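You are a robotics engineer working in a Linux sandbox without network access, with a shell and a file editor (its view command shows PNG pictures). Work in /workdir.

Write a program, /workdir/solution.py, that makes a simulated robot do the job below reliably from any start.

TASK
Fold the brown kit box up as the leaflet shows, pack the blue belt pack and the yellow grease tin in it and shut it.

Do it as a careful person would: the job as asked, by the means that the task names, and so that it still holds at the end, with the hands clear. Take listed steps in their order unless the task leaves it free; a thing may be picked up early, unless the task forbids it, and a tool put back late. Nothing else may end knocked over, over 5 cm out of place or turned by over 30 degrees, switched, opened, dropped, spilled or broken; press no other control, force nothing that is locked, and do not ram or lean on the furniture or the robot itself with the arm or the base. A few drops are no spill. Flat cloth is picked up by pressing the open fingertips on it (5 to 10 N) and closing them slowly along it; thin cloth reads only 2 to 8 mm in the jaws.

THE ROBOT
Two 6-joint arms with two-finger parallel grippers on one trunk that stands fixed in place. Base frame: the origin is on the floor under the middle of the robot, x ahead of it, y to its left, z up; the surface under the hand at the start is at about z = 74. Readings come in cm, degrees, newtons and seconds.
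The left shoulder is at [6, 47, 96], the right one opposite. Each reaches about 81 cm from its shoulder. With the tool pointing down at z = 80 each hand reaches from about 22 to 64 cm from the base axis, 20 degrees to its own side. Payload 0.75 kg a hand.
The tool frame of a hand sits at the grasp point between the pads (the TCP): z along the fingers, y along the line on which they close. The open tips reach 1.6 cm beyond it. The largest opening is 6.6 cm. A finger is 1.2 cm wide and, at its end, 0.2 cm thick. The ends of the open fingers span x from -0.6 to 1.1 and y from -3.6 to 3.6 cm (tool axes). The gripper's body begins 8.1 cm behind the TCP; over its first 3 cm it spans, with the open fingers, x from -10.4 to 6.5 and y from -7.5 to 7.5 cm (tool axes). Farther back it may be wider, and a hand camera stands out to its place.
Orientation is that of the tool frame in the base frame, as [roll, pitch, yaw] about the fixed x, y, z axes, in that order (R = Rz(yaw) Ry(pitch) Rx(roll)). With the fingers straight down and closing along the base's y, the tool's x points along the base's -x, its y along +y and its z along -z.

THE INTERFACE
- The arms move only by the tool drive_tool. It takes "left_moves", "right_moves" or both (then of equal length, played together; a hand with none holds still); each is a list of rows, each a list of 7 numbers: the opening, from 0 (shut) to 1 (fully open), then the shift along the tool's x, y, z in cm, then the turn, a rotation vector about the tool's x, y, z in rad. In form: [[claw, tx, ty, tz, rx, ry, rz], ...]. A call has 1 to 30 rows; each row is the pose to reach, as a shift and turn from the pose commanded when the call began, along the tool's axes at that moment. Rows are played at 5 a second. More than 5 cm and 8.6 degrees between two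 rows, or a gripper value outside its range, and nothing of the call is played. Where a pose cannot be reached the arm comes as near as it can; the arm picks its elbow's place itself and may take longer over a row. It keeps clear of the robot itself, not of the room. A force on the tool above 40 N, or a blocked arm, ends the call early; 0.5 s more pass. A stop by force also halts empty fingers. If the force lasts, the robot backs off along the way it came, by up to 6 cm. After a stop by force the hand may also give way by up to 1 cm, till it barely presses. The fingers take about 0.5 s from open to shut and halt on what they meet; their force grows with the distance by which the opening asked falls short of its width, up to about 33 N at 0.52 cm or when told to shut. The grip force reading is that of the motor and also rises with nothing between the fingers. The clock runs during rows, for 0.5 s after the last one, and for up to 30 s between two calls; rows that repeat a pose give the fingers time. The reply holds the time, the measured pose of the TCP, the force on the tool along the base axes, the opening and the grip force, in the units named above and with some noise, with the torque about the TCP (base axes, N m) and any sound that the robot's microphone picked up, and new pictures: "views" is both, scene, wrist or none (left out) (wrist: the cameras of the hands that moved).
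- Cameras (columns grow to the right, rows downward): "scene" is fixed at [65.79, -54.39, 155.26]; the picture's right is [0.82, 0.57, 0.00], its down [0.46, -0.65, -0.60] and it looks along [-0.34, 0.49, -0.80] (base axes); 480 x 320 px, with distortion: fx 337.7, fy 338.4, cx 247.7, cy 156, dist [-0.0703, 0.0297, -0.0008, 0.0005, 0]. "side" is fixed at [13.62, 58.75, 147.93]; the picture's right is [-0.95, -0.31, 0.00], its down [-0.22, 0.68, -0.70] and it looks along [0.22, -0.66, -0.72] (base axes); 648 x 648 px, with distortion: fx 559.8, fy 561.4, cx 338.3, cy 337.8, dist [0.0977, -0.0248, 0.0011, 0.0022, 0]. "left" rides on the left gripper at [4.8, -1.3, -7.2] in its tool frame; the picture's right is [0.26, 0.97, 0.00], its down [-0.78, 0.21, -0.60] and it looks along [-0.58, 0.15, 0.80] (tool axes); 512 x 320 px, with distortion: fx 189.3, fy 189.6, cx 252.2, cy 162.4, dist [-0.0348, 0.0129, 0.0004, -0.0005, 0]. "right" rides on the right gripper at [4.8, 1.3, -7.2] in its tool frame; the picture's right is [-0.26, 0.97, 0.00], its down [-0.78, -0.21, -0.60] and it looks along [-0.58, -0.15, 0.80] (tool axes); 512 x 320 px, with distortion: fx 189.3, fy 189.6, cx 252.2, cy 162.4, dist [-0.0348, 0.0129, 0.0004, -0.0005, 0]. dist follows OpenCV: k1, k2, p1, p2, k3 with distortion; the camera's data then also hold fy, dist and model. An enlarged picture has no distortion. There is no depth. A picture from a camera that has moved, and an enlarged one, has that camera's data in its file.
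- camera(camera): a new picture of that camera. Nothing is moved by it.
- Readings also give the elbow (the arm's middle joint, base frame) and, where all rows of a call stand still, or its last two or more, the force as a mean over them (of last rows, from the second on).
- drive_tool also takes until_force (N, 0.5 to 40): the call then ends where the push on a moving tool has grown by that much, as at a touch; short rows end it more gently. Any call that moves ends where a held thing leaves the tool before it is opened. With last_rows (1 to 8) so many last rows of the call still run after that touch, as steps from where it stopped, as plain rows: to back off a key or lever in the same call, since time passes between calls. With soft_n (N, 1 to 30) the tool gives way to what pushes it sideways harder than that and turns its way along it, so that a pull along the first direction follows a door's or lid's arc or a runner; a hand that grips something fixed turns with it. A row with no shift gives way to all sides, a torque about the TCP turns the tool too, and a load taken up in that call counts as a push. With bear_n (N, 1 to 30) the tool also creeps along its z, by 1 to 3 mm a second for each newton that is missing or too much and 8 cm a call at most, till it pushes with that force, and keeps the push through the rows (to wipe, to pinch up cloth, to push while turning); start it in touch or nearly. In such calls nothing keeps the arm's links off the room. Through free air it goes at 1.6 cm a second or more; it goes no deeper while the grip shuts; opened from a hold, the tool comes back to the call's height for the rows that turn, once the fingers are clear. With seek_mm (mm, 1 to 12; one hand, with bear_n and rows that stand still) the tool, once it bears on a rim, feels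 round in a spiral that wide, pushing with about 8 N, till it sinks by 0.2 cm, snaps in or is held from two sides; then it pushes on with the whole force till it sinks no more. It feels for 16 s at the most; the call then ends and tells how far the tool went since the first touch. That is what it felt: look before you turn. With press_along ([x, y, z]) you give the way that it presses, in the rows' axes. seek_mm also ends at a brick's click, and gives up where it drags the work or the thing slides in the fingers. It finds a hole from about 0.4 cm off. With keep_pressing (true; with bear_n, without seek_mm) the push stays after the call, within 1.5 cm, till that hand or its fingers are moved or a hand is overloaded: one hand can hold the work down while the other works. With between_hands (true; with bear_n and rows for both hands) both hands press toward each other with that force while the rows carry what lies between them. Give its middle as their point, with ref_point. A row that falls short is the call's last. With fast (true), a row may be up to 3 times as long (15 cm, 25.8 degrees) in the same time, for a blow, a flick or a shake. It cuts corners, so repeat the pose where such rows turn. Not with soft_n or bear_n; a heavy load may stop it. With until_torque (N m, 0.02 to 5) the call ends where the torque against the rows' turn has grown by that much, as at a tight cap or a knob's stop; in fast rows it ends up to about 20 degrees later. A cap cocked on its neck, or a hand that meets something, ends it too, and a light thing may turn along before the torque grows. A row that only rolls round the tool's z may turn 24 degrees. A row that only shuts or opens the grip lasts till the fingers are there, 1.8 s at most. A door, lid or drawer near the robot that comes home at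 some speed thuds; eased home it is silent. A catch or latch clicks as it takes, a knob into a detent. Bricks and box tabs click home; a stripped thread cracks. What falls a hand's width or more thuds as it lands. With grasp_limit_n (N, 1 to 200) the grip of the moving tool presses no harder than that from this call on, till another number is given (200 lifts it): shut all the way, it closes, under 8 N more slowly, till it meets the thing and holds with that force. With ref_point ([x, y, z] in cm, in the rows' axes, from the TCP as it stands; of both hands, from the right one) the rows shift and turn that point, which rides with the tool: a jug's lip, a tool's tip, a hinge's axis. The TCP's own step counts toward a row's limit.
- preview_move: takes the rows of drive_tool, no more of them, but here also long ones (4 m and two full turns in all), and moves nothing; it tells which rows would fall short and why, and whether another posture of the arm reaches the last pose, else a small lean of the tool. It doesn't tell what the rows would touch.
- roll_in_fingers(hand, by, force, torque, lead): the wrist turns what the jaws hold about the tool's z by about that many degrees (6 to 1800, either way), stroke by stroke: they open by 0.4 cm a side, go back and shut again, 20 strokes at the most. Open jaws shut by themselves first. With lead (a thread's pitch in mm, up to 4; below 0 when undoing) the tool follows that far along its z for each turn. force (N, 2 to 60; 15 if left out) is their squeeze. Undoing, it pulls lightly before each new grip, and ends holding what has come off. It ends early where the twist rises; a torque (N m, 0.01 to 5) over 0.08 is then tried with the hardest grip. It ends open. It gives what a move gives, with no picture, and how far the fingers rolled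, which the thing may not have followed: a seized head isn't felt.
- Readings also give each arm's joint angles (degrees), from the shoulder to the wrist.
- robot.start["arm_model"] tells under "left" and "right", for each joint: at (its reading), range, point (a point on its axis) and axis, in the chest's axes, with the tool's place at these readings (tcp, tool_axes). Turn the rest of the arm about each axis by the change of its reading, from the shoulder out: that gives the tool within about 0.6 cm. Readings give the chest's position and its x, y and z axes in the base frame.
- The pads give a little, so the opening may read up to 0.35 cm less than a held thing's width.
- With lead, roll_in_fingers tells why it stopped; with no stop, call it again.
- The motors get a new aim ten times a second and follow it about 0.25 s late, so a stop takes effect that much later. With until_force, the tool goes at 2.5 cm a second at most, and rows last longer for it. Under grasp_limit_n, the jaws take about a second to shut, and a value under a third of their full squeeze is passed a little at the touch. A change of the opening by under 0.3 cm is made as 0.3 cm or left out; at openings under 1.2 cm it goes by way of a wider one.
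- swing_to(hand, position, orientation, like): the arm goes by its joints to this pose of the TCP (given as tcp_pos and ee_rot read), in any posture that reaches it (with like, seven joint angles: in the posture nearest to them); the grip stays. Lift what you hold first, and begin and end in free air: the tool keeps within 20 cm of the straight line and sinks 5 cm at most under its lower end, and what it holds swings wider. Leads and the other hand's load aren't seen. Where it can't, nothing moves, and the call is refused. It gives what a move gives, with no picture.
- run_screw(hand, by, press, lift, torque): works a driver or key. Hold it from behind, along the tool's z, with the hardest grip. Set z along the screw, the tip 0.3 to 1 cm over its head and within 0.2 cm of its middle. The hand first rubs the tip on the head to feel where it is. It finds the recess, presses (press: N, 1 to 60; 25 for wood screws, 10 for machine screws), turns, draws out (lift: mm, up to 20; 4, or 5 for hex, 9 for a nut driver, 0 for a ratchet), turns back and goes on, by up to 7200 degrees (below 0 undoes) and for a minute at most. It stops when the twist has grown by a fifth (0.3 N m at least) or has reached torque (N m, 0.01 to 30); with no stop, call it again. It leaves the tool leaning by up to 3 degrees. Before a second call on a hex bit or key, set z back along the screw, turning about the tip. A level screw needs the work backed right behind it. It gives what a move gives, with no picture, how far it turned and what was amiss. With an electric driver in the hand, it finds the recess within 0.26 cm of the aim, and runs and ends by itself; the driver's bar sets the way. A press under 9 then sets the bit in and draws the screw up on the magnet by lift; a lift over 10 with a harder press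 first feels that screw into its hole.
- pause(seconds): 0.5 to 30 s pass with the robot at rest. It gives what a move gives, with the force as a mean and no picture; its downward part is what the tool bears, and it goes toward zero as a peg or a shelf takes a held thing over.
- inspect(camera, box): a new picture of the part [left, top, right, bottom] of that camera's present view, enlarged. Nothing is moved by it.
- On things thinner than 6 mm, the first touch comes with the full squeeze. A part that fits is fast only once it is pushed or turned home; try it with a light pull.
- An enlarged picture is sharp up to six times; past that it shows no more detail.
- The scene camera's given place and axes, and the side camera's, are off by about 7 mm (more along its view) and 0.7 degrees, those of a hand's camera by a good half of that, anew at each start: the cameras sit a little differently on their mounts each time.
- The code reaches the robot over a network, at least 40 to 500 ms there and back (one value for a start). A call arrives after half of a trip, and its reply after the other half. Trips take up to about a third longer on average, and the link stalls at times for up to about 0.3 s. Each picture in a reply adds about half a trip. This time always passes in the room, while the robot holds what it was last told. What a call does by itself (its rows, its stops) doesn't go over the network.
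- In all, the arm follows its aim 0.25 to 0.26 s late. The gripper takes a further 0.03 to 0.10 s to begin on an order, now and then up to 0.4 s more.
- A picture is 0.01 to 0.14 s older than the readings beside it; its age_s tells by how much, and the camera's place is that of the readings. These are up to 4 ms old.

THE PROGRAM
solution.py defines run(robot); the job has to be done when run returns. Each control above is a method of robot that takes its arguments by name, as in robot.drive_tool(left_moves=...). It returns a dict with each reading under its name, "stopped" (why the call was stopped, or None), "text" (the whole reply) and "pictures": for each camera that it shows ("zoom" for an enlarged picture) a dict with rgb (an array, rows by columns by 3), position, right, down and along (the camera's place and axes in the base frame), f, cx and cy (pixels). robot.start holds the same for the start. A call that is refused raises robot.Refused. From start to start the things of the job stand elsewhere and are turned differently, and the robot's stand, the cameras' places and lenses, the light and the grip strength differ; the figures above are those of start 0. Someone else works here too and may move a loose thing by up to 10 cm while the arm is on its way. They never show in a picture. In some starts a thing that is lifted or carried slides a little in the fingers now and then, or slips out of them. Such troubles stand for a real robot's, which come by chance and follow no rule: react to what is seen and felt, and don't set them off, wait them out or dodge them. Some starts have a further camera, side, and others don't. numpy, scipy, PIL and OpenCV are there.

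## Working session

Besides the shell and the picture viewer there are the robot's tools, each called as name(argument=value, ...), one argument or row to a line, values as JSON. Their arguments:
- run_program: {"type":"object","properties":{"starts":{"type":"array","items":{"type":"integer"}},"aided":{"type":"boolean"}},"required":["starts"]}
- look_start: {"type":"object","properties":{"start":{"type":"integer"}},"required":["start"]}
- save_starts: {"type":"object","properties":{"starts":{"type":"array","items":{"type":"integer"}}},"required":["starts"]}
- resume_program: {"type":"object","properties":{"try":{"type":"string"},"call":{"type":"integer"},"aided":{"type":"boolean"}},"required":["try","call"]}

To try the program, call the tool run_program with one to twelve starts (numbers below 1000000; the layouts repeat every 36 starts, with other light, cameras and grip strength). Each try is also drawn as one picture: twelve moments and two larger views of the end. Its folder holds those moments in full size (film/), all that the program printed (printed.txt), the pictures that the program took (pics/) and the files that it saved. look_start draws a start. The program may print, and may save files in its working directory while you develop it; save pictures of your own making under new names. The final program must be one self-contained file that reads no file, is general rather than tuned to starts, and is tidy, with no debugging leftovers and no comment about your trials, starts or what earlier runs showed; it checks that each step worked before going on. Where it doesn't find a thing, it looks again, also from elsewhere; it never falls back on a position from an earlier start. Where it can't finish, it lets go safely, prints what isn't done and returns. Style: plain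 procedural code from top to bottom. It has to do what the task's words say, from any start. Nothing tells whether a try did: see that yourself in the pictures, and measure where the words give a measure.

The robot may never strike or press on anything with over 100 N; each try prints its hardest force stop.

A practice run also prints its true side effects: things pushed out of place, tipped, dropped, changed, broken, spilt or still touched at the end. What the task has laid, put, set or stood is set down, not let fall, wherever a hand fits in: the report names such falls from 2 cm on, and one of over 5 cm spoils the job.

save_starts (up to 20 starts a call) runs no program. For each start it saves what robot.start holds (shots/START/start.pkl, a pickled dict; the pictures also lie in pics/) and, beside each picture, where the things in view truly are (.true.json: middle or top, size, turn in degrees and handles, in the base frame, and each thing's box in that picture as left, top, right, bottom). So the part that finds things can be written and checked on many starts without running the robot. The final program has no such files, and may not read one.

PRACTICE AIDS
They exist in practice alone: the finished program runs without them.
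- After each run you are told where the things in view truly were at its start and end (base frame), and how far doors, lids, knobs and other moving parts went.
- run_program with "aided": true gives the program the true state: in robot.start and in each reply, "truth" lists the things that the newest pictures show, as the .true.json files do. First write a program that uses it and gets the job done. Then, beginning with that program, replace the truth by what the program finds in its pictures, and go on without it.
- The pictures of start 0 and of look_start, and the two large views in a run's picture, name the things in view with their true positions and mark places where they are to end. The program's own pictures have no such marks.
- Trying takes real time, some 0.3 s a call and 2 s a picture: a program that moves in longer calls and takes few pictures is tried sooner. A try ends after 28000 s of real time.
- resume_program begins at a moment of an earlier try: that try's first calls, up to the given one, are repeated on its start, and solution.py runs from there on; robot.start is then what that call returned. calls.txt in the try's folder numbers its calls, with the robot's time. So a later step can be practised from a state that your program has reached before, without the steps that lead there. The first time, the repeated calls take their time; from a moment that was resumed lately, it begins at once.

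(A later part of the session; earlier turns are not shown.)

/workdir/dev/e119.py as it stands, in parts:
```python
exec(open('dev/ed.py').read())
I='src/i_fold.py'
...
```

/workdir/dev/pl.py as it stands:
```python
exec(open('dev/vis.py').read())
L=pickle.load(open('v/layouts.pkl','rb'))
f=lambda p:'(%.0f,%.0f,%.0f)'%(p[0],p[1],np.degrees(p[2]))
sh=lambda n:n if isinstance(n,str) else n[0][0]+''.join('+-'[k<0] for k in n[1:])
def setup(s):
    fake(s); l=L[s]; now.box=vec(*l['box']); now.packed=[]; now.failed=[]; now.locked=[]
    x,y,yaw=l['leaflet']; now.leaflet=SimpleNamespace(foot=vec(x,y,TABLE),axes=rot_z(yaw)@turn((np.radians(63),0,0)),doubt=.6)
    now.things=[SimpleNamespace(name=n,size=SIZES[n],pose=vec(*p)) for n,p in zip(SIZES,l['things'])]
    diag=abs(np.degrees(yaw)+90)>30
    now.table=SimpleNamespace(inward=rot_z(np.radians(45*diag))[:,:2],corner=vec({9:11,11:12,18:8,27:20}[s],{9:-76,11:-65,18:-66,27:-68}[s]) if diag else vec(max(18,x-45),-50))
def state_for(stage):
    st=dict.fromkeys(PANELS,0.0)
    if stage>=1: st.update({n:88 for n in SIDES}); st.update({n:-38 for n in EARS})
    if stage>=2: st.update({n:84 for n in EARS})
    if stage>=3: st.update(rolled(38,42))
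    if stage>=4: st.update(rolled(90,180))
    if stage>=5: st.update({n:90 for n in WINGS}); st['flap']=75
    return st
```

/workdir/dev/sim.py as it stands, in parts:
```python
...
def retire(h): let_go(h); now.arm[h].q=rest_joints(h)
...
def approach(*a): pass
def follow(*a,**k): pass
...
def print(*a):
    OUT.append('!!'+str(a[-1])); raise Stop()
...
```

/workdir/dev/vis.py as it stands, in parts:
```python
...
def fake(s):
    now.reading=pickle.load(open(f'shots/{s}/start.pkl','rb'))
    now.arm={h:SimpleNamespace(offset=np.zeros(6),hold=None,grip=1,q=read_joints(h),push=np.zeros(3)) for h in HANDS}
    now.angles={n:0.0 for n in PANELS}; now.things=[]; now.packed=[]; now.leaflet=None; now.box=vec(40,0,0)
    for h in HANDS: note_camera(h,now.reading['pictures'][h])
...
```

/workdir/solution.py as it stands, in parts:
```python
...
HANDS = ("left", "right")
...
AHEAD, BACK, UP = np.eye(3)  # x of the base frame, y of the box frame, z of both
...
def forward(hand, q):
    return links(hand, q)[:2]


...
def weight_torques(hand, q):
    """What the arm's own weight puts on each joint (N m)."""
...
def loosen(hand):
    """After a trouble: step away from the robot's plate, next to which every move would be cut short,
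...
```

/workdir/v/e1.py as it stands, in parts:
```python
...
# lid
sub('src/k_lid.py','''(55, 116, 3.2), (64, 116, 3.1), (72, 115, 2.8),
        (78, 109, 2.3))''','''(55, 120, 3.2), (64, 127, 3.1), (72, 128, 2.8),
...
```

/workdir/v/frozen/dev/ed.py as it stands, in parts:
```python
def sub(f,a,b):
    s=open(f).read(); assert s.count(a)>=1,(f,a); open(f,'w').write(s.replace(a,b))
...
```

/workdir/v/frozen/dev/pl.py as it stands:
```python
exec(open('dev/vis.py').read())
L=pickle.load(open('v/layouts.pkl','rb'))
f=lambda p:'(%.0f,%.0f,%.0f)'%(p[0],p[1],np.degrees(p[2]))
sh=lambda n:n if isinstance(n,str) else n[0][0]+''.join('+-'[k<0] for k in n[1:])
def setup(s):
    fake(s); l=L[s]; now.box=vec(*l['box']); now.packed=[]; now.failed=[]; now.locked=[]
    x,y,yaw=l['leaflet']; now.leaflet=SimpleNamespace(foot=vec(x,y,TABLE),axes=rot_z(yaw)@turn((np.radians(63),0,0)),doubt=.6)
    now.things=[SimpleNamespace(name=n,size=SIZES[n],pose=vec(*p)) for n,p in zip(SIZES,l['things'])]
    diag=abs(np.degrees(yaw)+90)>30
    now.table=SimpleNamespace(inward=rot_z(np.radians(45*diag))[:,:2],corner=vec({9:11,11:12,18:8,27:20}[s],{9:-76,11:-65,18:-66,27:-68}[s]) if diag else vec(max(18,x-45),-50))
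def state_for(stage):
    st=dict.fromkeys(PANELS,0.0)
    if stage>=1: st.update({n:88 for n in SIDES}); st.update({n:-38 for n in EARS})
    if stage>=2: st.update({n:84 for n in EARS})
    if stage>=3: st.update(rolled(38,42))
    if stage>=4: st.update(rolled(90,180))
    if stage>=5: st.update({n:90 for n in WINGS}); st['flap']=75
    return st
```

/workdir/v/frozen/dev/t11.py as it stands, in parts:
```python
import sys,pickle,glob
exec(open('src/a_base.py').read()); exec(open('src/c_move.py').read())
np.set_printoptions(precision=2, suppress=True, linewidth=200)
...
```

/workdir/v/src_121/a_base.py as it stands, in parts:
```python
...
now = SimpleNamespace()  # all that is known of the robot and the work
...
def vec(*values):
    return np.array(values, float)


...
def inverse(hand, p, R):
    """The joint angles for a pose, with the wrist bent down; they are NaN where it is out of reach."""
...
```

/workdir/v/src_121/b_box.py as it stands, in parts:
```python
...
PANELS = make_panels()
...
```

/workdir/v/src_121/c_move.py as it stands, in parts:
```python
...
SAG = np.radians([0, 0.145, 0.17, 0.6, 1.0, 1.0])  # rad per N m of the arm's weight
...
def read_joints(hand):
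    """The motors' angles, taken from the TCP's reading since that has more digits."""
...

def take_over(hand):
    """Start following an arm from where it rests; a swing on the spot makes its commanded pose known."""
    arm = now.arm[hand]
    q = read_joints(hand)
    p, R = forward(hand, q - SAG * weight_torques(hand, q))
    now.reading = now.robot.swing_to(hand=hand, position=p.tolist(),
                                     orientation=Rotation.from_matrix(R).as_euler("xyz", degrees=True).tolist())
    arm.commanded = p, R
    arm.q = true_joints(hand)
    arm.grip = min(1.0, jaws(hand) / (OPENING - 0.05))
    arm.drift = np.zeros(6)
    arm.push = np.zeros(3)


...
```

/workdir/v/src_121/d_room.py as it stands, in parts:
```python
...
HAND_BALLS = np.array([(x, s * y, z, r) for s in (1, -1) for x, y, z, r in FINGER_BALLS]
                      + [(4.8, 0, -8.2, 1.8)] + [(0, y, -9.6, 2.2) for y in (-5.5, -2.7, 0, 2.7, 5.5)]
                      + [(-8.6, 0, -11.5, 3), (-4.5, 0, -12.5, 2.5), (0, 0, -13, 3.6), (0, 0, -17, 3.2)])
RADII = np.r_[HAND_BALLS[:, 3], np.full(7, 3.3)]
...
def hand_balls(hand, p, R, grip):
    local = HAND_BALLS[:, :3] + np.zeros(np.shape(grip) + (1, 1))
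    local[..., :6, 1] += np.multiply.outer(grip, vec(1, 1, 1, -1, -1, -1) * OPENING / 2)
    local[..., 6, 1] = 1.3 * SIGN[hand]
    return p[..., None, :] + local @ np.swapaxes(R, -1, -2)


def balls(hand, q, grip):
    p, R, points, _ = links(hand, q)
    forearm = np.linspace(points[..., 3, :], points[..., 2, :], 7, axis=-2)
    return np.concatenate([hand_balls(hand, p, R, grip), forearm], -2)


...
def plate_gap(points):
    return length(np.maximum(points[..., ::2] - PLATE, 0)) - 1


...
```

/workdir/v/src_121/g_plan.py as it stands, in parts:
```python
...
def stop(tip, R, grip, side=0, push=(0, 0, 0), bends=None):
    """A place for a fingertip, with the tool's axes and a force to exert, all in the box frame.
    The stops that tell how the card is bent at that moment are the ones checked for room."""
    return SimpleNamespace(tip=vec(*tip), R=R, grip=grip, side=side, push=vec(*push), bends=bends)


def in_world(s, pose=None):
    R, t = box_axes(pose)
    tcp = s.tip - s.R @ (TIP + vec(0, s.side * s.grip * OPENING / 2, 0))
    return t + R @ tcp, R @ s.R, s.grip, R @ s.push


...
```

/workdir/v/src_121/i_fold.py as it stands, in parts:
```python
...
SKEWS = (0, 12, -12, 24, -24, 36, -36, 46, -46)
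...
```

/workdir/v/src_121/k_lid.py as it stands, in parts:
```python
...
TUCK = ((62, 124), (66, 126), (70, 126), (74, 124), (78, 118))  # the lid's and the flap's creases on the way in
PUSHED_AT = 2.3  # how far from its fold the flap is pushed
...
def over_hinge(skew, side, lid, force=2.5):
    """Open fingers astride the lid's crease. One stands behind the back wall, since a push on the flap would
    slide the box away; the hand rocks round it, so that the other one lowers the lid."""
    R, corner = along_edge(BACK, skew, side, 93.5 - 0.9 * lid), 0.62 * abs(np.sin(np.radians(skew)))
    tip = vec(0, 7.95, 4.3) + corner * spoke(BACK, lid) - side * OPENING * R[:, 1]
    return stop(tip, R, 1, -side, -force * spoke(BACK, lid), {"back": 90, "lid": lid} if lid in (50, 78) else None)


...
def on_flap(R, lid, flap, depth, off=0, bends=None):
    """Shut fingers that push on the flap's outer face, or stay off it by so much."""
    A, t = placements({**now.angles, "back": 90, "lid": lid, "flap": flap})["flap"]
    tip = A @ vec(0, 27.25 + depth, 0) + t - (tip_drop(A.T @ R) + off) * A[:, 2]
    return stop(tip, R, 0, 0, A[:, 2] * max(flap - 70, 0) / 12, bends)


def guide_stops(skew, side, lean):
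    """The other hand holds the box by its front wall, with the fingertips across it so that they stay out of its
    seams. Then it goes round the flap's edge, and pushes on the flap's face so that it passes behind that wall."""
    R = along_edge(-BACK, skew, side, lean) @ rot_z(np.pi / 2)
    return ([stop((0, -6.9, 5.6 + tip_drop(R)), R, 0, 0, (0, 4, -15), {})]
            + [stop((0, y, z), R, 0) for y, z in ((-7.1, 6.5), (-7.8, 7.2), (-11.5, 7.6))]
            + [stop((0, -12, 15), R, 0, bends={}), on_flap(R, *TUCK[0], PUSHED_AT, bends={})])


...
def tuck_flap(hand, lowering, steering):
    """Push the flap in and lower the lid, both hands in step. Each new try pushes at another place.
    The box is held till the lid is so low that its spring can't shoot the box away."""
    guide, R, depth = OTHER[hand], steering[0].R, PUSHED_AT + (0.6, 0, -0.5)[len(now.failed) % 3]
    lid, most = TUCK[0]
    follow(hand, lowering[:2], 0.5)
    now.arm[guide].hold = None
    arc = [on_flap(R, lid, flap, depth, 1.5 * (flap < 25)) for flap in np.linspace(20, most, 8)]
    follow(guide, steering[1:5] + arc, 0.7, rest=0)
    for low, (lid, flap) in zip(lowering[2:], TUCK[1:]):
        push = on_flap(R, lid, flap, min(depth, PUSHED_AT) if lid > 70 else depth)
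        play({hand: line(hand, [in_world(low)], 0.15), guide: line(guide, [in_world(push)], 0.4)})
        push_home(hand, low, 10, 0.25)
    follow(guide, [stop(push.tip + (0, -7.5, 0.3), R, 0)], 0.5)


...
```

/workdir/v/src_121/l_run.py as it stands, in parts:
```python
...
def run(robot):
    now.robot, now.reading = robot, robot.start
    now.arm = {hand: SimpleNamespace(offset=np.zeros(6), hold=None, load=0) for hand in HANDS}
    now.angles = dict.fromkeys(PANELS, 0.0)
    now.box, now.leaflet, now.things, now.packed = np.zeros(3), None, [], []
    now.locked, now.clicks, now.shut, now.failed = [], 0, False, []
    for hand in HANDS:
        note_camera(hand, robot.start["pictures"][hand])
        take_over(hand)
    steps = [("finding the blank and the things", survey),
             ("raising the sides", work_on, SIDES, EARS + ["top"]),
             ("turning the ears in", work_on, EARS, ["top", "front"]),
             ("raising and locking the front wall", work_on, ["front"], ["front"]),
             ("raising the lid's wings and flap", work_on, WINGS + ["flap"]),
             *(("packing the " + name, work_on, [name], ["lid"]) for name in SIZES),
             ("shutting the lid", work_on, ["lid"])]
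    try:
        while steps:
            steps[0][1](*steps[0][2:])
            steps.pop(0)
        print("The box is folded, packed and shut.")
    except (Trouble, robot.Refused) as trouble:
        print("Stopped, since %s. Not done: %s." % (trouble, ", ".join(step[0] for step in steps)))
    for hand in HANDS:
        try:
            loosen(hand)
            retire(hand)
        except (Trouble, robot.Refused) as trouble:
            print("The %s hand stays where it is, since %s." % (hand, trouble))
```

View /workdir/runs/123_start7232/film.png

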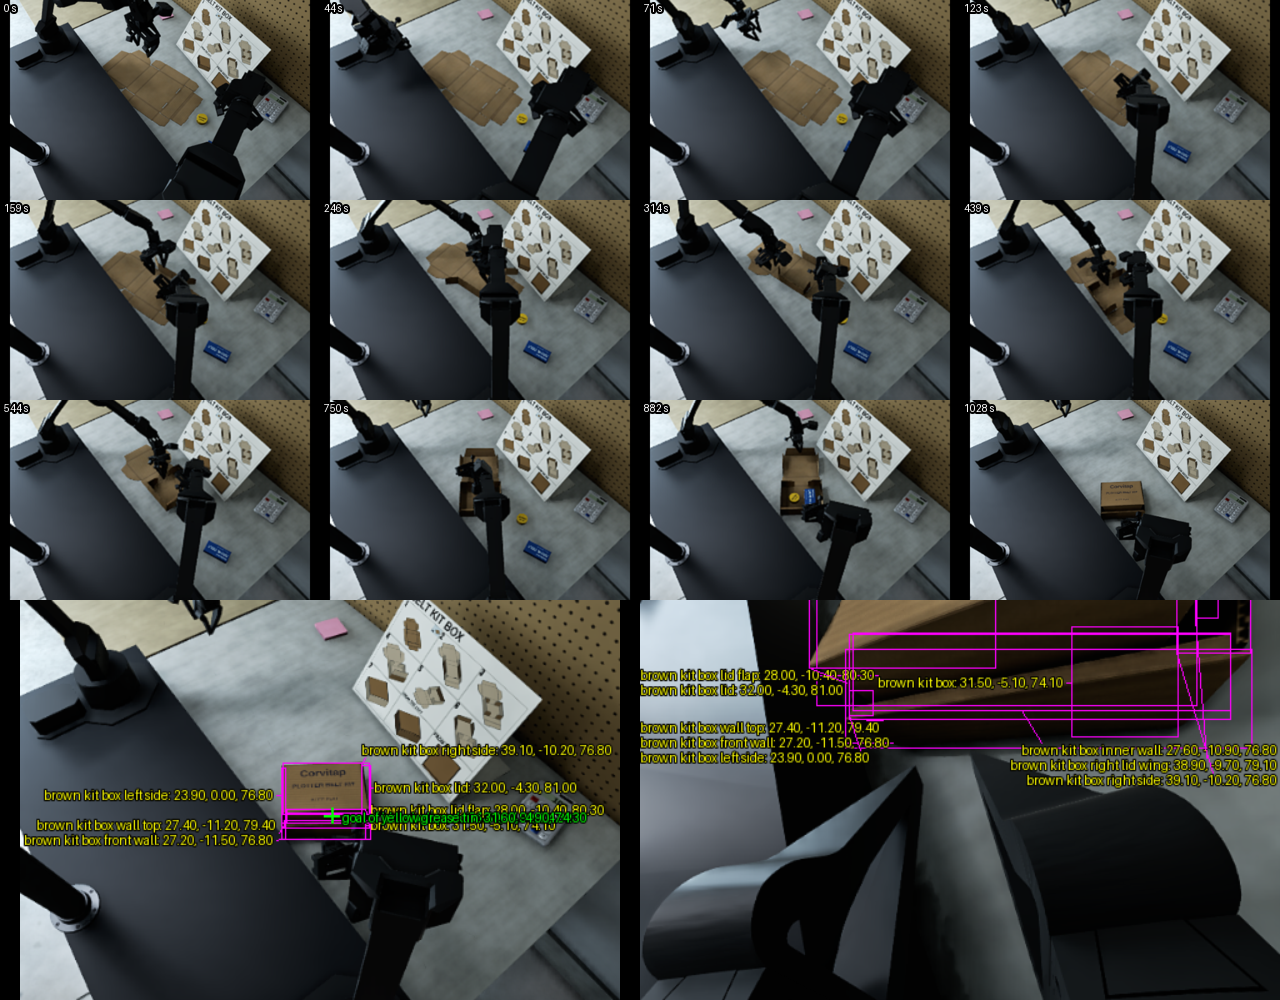

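```bash
cd /workdir && cat dev/sim.py | head -70; cat > dev/rt.py <<'EOF'
exec(open('dev/vis.py').read())
fake(32)
now.angles.update({n:90.0 for n in PANELS if n not in('floor','back','lid')}); now.box=vec(31.5,-5.1,np.radians(-34))
for skew in (0,-12,12,-24,24,-36,36):
  for side in (1,-1):
    for lean in (38,46):
        st=guide_stops(skew,side,lean); R=st[0].R; push=on_flap(R,*TUCK[-1],PUSHED_AT); o=[]
        for s in [st[0],st[3],st[4],st[5]]+[stop(push.tip+(0,-d,0.3),R,0) for d in (0,5,7.5)]:
            p,Rw,g,_=in_world(s); q=inverse('right',p,Rw)
            o.append((plate_gap(balls('right',q,0))-RADII).min())
        print(skew,side,lean,push.tip,np.array(o))
EOF
python3 dev/rt.py
```

```text
import sys,os
os.environ['OMP_NUM_THREADS']='1'; os.environ['OPENBLAS_NUM_THREADS']='1'
exec(open('dev/pl.py').read())
cv2.setNumThreads(1)
OUT=[]; rng=np.random.default_rng(0)
def look_at_box(name=None): pass
def look_at_thing(t,h): pass
def let_go(h): now.arm[h].hold=None
def retire(h): let_go(h); now.arm[h].q=rest_joints(h)
def take_hold(plan):
    now.arm[plan.hand].hold=None; now.arm[OTHER[plan.hand]].hold=plan.helps[0][0]; return True
def approach(*a): pass
def follow(*a,**k): pass
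def play(*a,**k): pass
def line(*a,**k): pass
def jaws(h): return 1
def touch_down(*a): return True
_drag,_tow=drag,tow
def drag(goal):
    d=goal-now.box
    if not _drag(goal): OUT.append('nodrag'); return False
    now.box=goal-d*rng.uniform(0,.15,3)+rng.normal(0,1,3)*(.3,.3,.015); OUT.append('D'+f(now.box)); return True
def tow(goal):
    if not _tow(goal): OUT.extend(['notow']*any(now.angles[n] for n in SIDES)); return False
    now.box=goal+rng.normal(0,1,3)*(.3,.3,.02); OUT.append('T'+f(now.box)); return True
def carry(plan):
    thing=plan.job.thing; x,y,yaw=plan.job.work.poses[plan.index]; thing.pose=vec(*world(x,y,0)[:2],yaw+now.box[2])
    OUT.append('%s%s%s:%.1f'%('IN' if abs(x)+abs(y)<5 else 'ASIDE'+f(thing.pose),thing.name[0],plan.hand[0].upper(),plan.cost)); return True
COSTS=[]
def fake_op(plan):
    n=plan.job.name; k=kind(n); OUT.append('%s%s:%.1f'%(sh(n),plan.hand[0].upper(),plan.cost)); COSTS.append(plan.cost)
    if k=='side': now.angles.update({n:rng.uniform(88,96),**ears_of(n,-40)})
    if k=='ear': now.angles[n]=90
    if k=='top': now.angles.update(rolled(rng.uniform(30,42),rng.uniform(42,62)))
    if k=='front': now.angles.update(rolled(90,180)); now.locked=[n]
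    if k=='wing': now.angles[n]=92
    if k=='flap': now.angles[n]=73
    if k=='lid': now.shut=True
    now.box=now.box+rng.normal(0,1,3)*(.2,.2,.01)
WORK={k:(a,b if k in SIZES else fake_op,c) for k,(a,b,c) in WORK.items()}
class Stop(Exception): pass
def print(*a):
    OUT.append('!!'+str(a[-1])); raise Stop()
def sim(s,seed=0):
    global rng
    rng=np.random.default_rng(seed*100+s); OUT.clear(); COSTS.clear(); setup(s); now.shut=False
    for h in HANDS: now.arm[h].load=0; retire(h)
    t0=time.process_time(); ok=True; OUT.append(f(now.box))
    try:
        for st in STEPS()[1:]: st[1](*st[2:])
    except Stop: ok=False
    except Trouble as e: ok=False; OUT.append('!!'+str(e))
    sys.stdout.write('%2d %s max%.1f %3.0fs %s\n'%(s,'ok  ' if ok else 'FAIL',max(COSTS+[0]),time.process_time()-t0,' '.join(OUT))); sys.stdout.flush()
src=open('src/l_run.py').read(); a=src.index('    steps = ['); b=src.index('    try:',a)
exec('def STEPS():\n'+src[a:b]+'    return steps\n')
if __name__=='__main__':
    for s in sys.argv[2:]: sim(int(s),int(sys.argv[1]))
0 1 38 [ 0.   -6.43  6.01] [ 1.63  0.62  7.71  4.44  1.97 -0.41 -1.05]
0 1 46 [ 0.   -6.39  6.02] [ 1.06 -0.72  6.29  3.27  1.35 -1.41 -2.45]
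0 -1 38 [ 0.   -6.43  6.01] [-1.37 -1.03  6.37  2.01 -0.99 -2.32 -2.32]
0 -1 46 [ 0.   -6.39  6.02] [-2.07 -3.17  4.23  0.12 -1.78 -4.   -4.  ]
-12 1 38 [ 0.   -6.44  6.01] [ 3.27  1.71  8.03  5.72  3.59  0.98 -0.17]
-12 1 46 [ 0.   -6.4   6.02] [ 2.75  0.61  6.66  4.67  3.04  0.25 -1.13]
-12 -1 38 [ 0.   -6.44  6.01] [ 0.74 -0.59  6.3   3.33  1.06 -1.48 -2.4 ]
-12 -1 46 [ 0.   -6.4   6.02] [ 0.31 -2.15  4.17  1.88  0.59 -2.21 -3.61]
12 1 38 [ 0.   -6.44  6.01] [ 0.09 -0.16  7.24  3.18  0.44 -1.45 -1.45]
12 1 46 [ 0.   -6.4   6.02] [-0.42 -1.5   5.9   1.96 -0.14 -2.78 -2.78]
12 -1 38 [ 0.   -6.44  6.01] [-2.81 -1.25  6.15  1.03 -2.51 -2.54 -2.54]
12 -1 46 [ 0.   -6.4   6.02] [-4.   -3.36  4.04 -1.09 -3.93 -4.   -4.  ]
-24 1 38 [ 0.   -6.44  6.01] [4.99 3.02 8.18 7.05 5.28 2.56 1.23]
-24 1 46 [ 0.   -6.41  6.01] [4.43 2.21 7.11 6.17 4.76 2.06 0.66]
-24 -1 38 [ 0.   -6.44  6.01] [ 3.06  0.93  6.37  4.94  3.34  0.57 -0.8 ]
-24 -1 46 [ 0.   -6.41  6.01] [ 2.81  0.24  4.43  3.96  3.08  0.28 -1.11]
24 1 38 [ 0.   -6.44  6.01] [-1.3  -0.86  6.54  1.91 -0.98 -2.16 -2.16]
24 1 46 [ 0.   -6.41  6.01] [-1.6  -2.12  5.28  0.73 -1.33 -2.8  -2.8 ]
24 -1 38 [ 0.   -6.44  6.01] [-3.46 -1.92  5.48  0.29 -3.21 -3.21 -3.21]
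24 -1 46 [ 0.   -6.41  6.01] [-4.   -3.95  3.45 -1.74 -4.   -4.   -4.  ]
-36 1 38 [ 0.   -6.45  6.  ] [6.77 4.5  8.33 8.43 7.04 4.25 2.87]
-36 1 46 [ 0.   -6.42  6.01] [6.06 3.96 7.67 7.76 6.39 3.95 2.56]
-36 -1 38 [ 0.   -6.45  6.  ] [5.48 2.98 6.7  6.77 5.73 2.93 1.53]
-36 -1 46 [ 0.   -6.42  6.01] [5.32 2.75 5.17 6.23 5.59 2.8  1.4 ]
36 1 38 [ 0.   -6.45  6.  ] [-2.28 -1.86  5.54  0.61 -2.03 -2.8  -2.8 ]
36 1 46 [ 0.   -6.42  6.01] [-2.46 -2.8   4.4  -0.47 -2.19 -2.8  -2.8 ]
36 -1 38 [ 0.   -6.45  6.  ] [-4.   -3.    4.4  -0.79 -4.   -4.   -4.  ]
36 -1 46 [ 0.   -6.42  6.01] [-4.  -4.   2.5 -2.7 -4.  -4.  -4. ]
```

```bash
cd /workdir && cat > dev/rt2.py <<'EOF'
exec(open('dev/vis.py').read())
fake(32)
now.angles.update({n:90.0 for n in PANELS if n not in('floor','back','lid')}); now.box=vec(0,0,0)
def hb(h,s):
    p,R,g,_=in_world(s); return hand_balls(h,p,R,g)
r=HAND_BALLS[:,3]
gap=lambda a,b:(cdist(a,b)-r[:,None]-r).min()
o=[]
for skew,side,lean,sk2,sd2 in product(SKEWS[:7],(1,-1),(38,46),SKEWS[:5],(1,-1)):
    st=guide_stops(skew,side,lean); R=st[0].R; push=on_flap(R,*TUCK[-1],PUSHED_AT)
    low=hb('left',over_hinge(sk2,sd2,78)); fin=hb('left',over_hinge(sk2,sd2,90))
    g0=min(gap(hb('right',s),low) for s in (st[0],st[4],st[5]))
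    if g0>1.5: o.append((g0,gap(hb('right',push),low),gap(hb('right',st[3]),fin),gap(hb('right',stop(push.tip+(0,-7.5,0.3),R,0)),fin)))
o=np.array(o); print(len(o),o.min(0),np.percentile(o,10,axis=0),np.median(o,0))
EOF
python3 dev/rt2.py
```

```text
280 [ 5.87  5.44  8.69 10.59] [ 6.44  7.21 10.41 12.26] [ 6.62  7.84 11.58 14.11]
```

```bash
cd /workdir && python3 - <<'EOF'
exec(open('dev/ed.py').read())
sub('src/k_lid.py','''            + [stop((0, y, z), R, 0) for y, z in ((-7.1, 6.5), (-7.8, 7.2), (-11.5, 7.6))]
            + [stop((0, -12, 15), R, 0, bends={}), on_flap(R, *TUCK[0], PUSHED_AT, bends={})])''',
'''            + [stop((0, -7.1, 6.5), R, 0), stop((0, -7.8, 7.2), R, 0), stop((0, -11.5, 7.6), R, 0, bends={})]
            + [stop((0, -12, 15), R, 0, bends={}), on_flap(R, *TUCK[0], PUSHED_AT, bends={})])''')
sub('src/k_lid.py','''    follow(guide, [stop(push.tip + (0, -7.5, 0.3), R, 0)], 0.5)''','''    follow(guide, [steering[3]], 0.5)''')
sub('src/c_move.py','''def take_over(hand):
    """Start following an arm from where it rests; a swing on the spot makes its commanded pose known."""
    arm = now.arm[hand]
    q = read_joints(hand)
    p, R = forward(hand, q - SAG * weight_torques(hand, q))
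    now.reading = now.robot.swing_to(hand=hand, position=p.tolist(),
                                     orientation=Rotation.from_matrix(R).as_euler("xyz", degrees=True).tolist())
''','''def take_over(hand, retreats=5):
    """Start following an arm from where it rests; a swing on the spot makes its commanded pose known.
    Right next to the robot's own body that is refused, and the hand has to step away first."""
    arm = now.arm[hand]
    q = read_joints(hand)
    p, R = forward(hand, q - SAG * weight_torques(hand, q))
    try:
        now.reading = now.robot.swing_to(hand=hand, position=p.tolist(),
                                         orientation=Rotation.from_matrix(R).as_euler("xyz", degrees=True).tolist())
    except now.robot.Refused:
        if not retreats:
            raise
        away = [arm.grip, *((1.5 * AHEAD + 1.2 * UP) @ R).tolist(), 0, 0, 0]
        now.reading = now.robot.drive_tool(**{hand + "_moves": [away, away]}, views="none")
        return take_over(hand, retreats - 1)
''')
sub('src/l_run.py','''SimpleNamespace(offset=np.zeros(6), hold=None, load=0)''','''SimpleNamespace(offset=np.zeros(6), grip=1, hold=None, load=0)''')
EOF
cat > dev/t_ref.py <<'EOF'

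def run(robot):
    now.robot, now.reading = robot, robot.start
    now.arm = {hand: SimpleNamespace(offset=np.zeros(6), grip=1, hold=None, load=0) for hand in HANDS}
    now.angles = dict.fromkeys(PANELS, 0.0)
    now.box, now.leaflet, now.things, now.packed = vec(31.5,-5.1,np.radians(-34)), None, [], []
    now.locked, now.clicks, now.shut, now.failed = [], 0, False, []
    global take_over
    _to=take_over
    def take_over(hand,retreats=5):
        if retreats<5: print('   refused',hand,retreats,now.reading[hand+'_tcp_pos'],re.findall('out of reach.*',now.reading['text']))
        return _to(hand,retreats)
    for hand in HANDS: take_over(hand)
    for hand in HANDS: retire(hand)
    for skew,side,lean,far in ((-12,1,38,7.5),(-12,1,46,7.5),(-12,-1,38,7.5),(0,1,38,7.5),(-24,-1,46,7.5),(-12,1,38,11),(-24,1,38,12)):
        R=guide_stops(skew,side,lean)[0].R; s=stop((0,-6.4,6),R,0)
        try:
            approach('right',s); follow('right',[s]); follow('right',[stop(s.tip+(0,-far,0.3),R,0)],0.5)
            print(skew,side,lean,far,'no stop')
        except Trouble as t: print(skew,side,lean,far,t)
        for k in range(3):
            try:
                loosen('right'); retire('right'); print('   home',now.reading['right_tcp_pos']); break
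            except Trouble as t: print('   again',t)
EOF
cat src/[a-y]_*.py dev/t_ref.py > solution.py; awk 'length>120' src/*.py; head -5 runs/123_start7232/calls.txt
(for l in "22 5 17 2" "13 19 1 32"; do timeout 560 python3 dev/sim.py 1 $l > "v/sim_${l// /_}.txt" 2>&1 & done)
```

```text
1 0.8 s swing_to
2 1.5 s swing_to
3 4.5 s drive_tool
4 5.7 s drive_tool
5 7.5 s drive_tool
```

resume_program(
  try="123_start7232",
  call=2,
)

```text
start 7232: the program ran to its end; ended at 144 s after 54 calls; force stops 0; side effects: none; picture: runs/124_start7232/film.png
truly, at the start (base frame, cm): brown kit box middle [34.8, 1.3, 74.1], turned 15.0 degrees; blue belt pack middle [35.4, -36.8, 75.0], turned 112.0 degrees; brown kit box inside top [34.8, 1.4, 74.3], turned 15.0 degrees; yellow grease tin middle [40.2, -22.2, 75.0], turned 121.0 degrees; brown kit box inner wall middle [39.0, -14.4, 74.1], turned to -0.0 degrees (shut 90.0, open 0.0); brown kit box left side middle [23.4, -1.7, 74.1], turned to 0.0 degrees (shut 90.0, open 0.0); brown kit box left back ear middle [20.8, 8.2, 74.1], turned to 0.0 degrees (shut 90.0, open 0.0); brown kit box back wall middle [32.2, 11.3, 74.1], turned to -0.0 degrees (shut 90.0, open 0.0); brown kit box wall top middle [38.3, -11.6, 74.1], turned to -0.0 degrees (shut 90.0, open 0.0); brown kit box left front ear middle [26.1, -11.7, 74.1], turned to -0.0 degrees (shut 90.0, open 0.0); brown kit box front wall middle [37.5, -8.7, 74.1], turned to -0.0 degrees (shut 90.0, open 0.0); brown kit box right side middle [46.3, 4.3, 74.1], turned to 0.0 degrees (shut 90.0, open 0.0); brown kit box left lid wing middle [19.3, 18.3, 74.1], turned to 0.0 degrees (shut 90.0, open 0.0); brown kit box lid middle [29.7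, 20.7, 74.1], turned to 0.0 degrees (shut 90.0, open 0.0); brown kit box right back ear middle [43.6, 14.2, 74.1], turned to 0.0 degrees (shut 90.0, open 0.0); brown kit box right front ear middle [48.9, -5.6, 74.1], turned to -0.0 degrees (shut 90.0, open 0.0)
truly, at the end (base frame, cm): brown kit box middle [34.8, 1.3, 74.1], turned 15.0 degrees; blue belt pack middle [35.4, -36.8, 75.0], turned 112.0 degrees; brown kit box inside top [34.8, 1.4, 74.3], turned 15.0 degrees; yellow grease tin middle [40.2, -22.2, 75.0], turned 121.0 degrees; brown kit box lid flap middle [27.3, 29.8, 74.1], turned to 0.0 degrees (shut 90.0, open 0.0); brown kit box lid middle [29.7, 20.7, 74.1], turned to 0.0 degrees (shut 90.0, open 0.0); brown kit box right lid wing middle [40.0, 23.8, 74.1], turned to 0.0 degrees (shut 90.0, open 0.0); brown kit box left lid wing middle [19.3, 18.3, 74.1], turned to 0.0 degrees (shut 90.0, open 0.0); brown kit box inner wall middle [39.0, -14.4, 74.1], turned to -0.0 degrees (shut 90.0, open 0.0); brown kit box left front ear middle [26.1, -11.7, 74.1], turned to -0.0 degrees (shut 90.0, open 0.0); brown kit box back wall middle [32.2, 11.3, 74.1], turned to -0.0 degrees (shut 90.0, open 0.0); brown kit box right back ear middle [43.6, 14.2, 74.1], turned to 0.0 degrees (shut 90.0, open 0.0); brown kit box wall top middle [38.3, -11.6, 74.1], turned to -0.0 degrees (shut 90.0, open 0.0); brown kit box front wall middle [37.5, -8.7, 74.1], turned to -0.0 degrees (shut 90.0, open 0.0); brown kit box left back ear middle [20.8, 8.2, 74.1], turned to 0.0 degrees (shut 90.0, open 0.0); brown kit box left side middle [23.4, -1.7, 74.1], turned to 0.0 degrees (shut 90.0, open 0.0)
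truly, parts that move: brown kit box inner wall turns from 90 (shut) to 0 (open) degrees: -0 at the start, -0 to -0 on the way, -0 at the end; brown kit box left side turns from 90 (shut) to 0 (open) degrees: 0 at the start, 0 to 0 on the way, 0 at the end; brown kit box left back ear turns from 90 (shut) to 0 (open) degrees: 0 at the start, 0 to 0 on the way, 0 at the end; brown kit box back wall turns from 90 (shut) to 0 (open) degrees: -0 at the start, -0 to -0 on the way, -0 at the end; brown kit box wall top turns from 90 (shut) to 0 (open) degrees: -0 at the start, -0 to -0 on the way, -0 at the end; brown kit box left front ear turns from 90 (shut) to 0 (open) degrees: -0 at the start, -0 to -0 on the way, -0 at the end; brown kit box front wall turns from 90 (shut) to 0 (open) degrees: -0 at the start, -0 to -0 on the way, -0 at the end; brown kit box right side turns from 90 (shut) to 0 (open) degrees: 0 at the start, 0 to 0 on the way, 0 at the end
-12 1 38 7.5 no stop
   home [29.98, -35.92, 100.12]
-12 1 46 7.5 no stop
   home [29.89, -35.86, 100.21]
   refused right 4 [26.49, -14.92, 82.23] []
-12 -1 38 7.5 a hand was out of reach, approached as far as the arm can: row 9 (row 9: the arm would meet the robot's body; short by 0.5 cm and 0.0 degrees)
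   home [29.9, -35.94, 100.14]
0 1 38 7.5 no stop
   again a hand was out of reach, approached as far as the arm can: row 1 (row 1: the arm can't take that pose from this posture; short by 0.0 cm and 3.0 degrees)
   home [30.02, -36.02, 100.14]
-24 -1 46 7.5 a hand was out of reach, approached as far as the arm can: row 15 (row 15: the arm would meet the robot's body; short by 0.7 cm and 0.0 degrees)
   home [29.96, -35.99, 100.16]
-12 1 38 11 no stop
   home [29.97, -35.89, 100.09]
-24 1 38 12 no stop
   home [29.93, -35.95, 100.1]
```

```bash
cd /workdir && cat src/[a-y]_*.py > solution.py; sleep 200; cat v/sim_22*.txt v/sim_13*.txt | sed 's/^\(.\{22\}\).*\(INb.*\)/\1 ... \2/' | cut -c1-200; pgrep -f dev/sim.py
```

```text
22 ok   max3.5  70s (3 ... INbR:1.1 INgR:0.2 T(36,14,-10) lidL:1.3
 5 ok   max2.6  36s (3 ... INbR:1.3 INgR:0.0 lidL:1.6
17 ok   max3.1  37s (3 ... INbR:1.2 INgR:0.4 lidL:2.0
 2 ok   max2.8  88s (2 ... INbR:1.3 INgR:0.2 T(32,-1,-22) lidL:1.0
13 ok   max3.0  45s (3 ... INbR:1.2 ASIDE(40,-3,69)gR:0.3 lidL:1.2
19 ok   max2.4  54s (3 ... INbR:1.2 INgR:0.1 lidL:1.4
 1 ok   max3.1  91s (4 ... INbR:1.3 INgR:0.3 lidL:1.9
32 ok   max2.3  40s (3 ... INbR:1.1 INgR:0.1 lidL:2.1
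```

```bash
cd /workdir && cat src/[a-y]_*.py > solution.py && python3 dev/unused.py && awk 'length>120' solution.py; rm -rf v/src_125; cp -r src v/src_125; diff <(cat v/src_121/[a-y]_*.py) solution.py | grep -c '^[<>]'
```

```text
unused top ['run']
pack_job ['state']
unused attrs {None}
bad blank runs 0 2324
22
```

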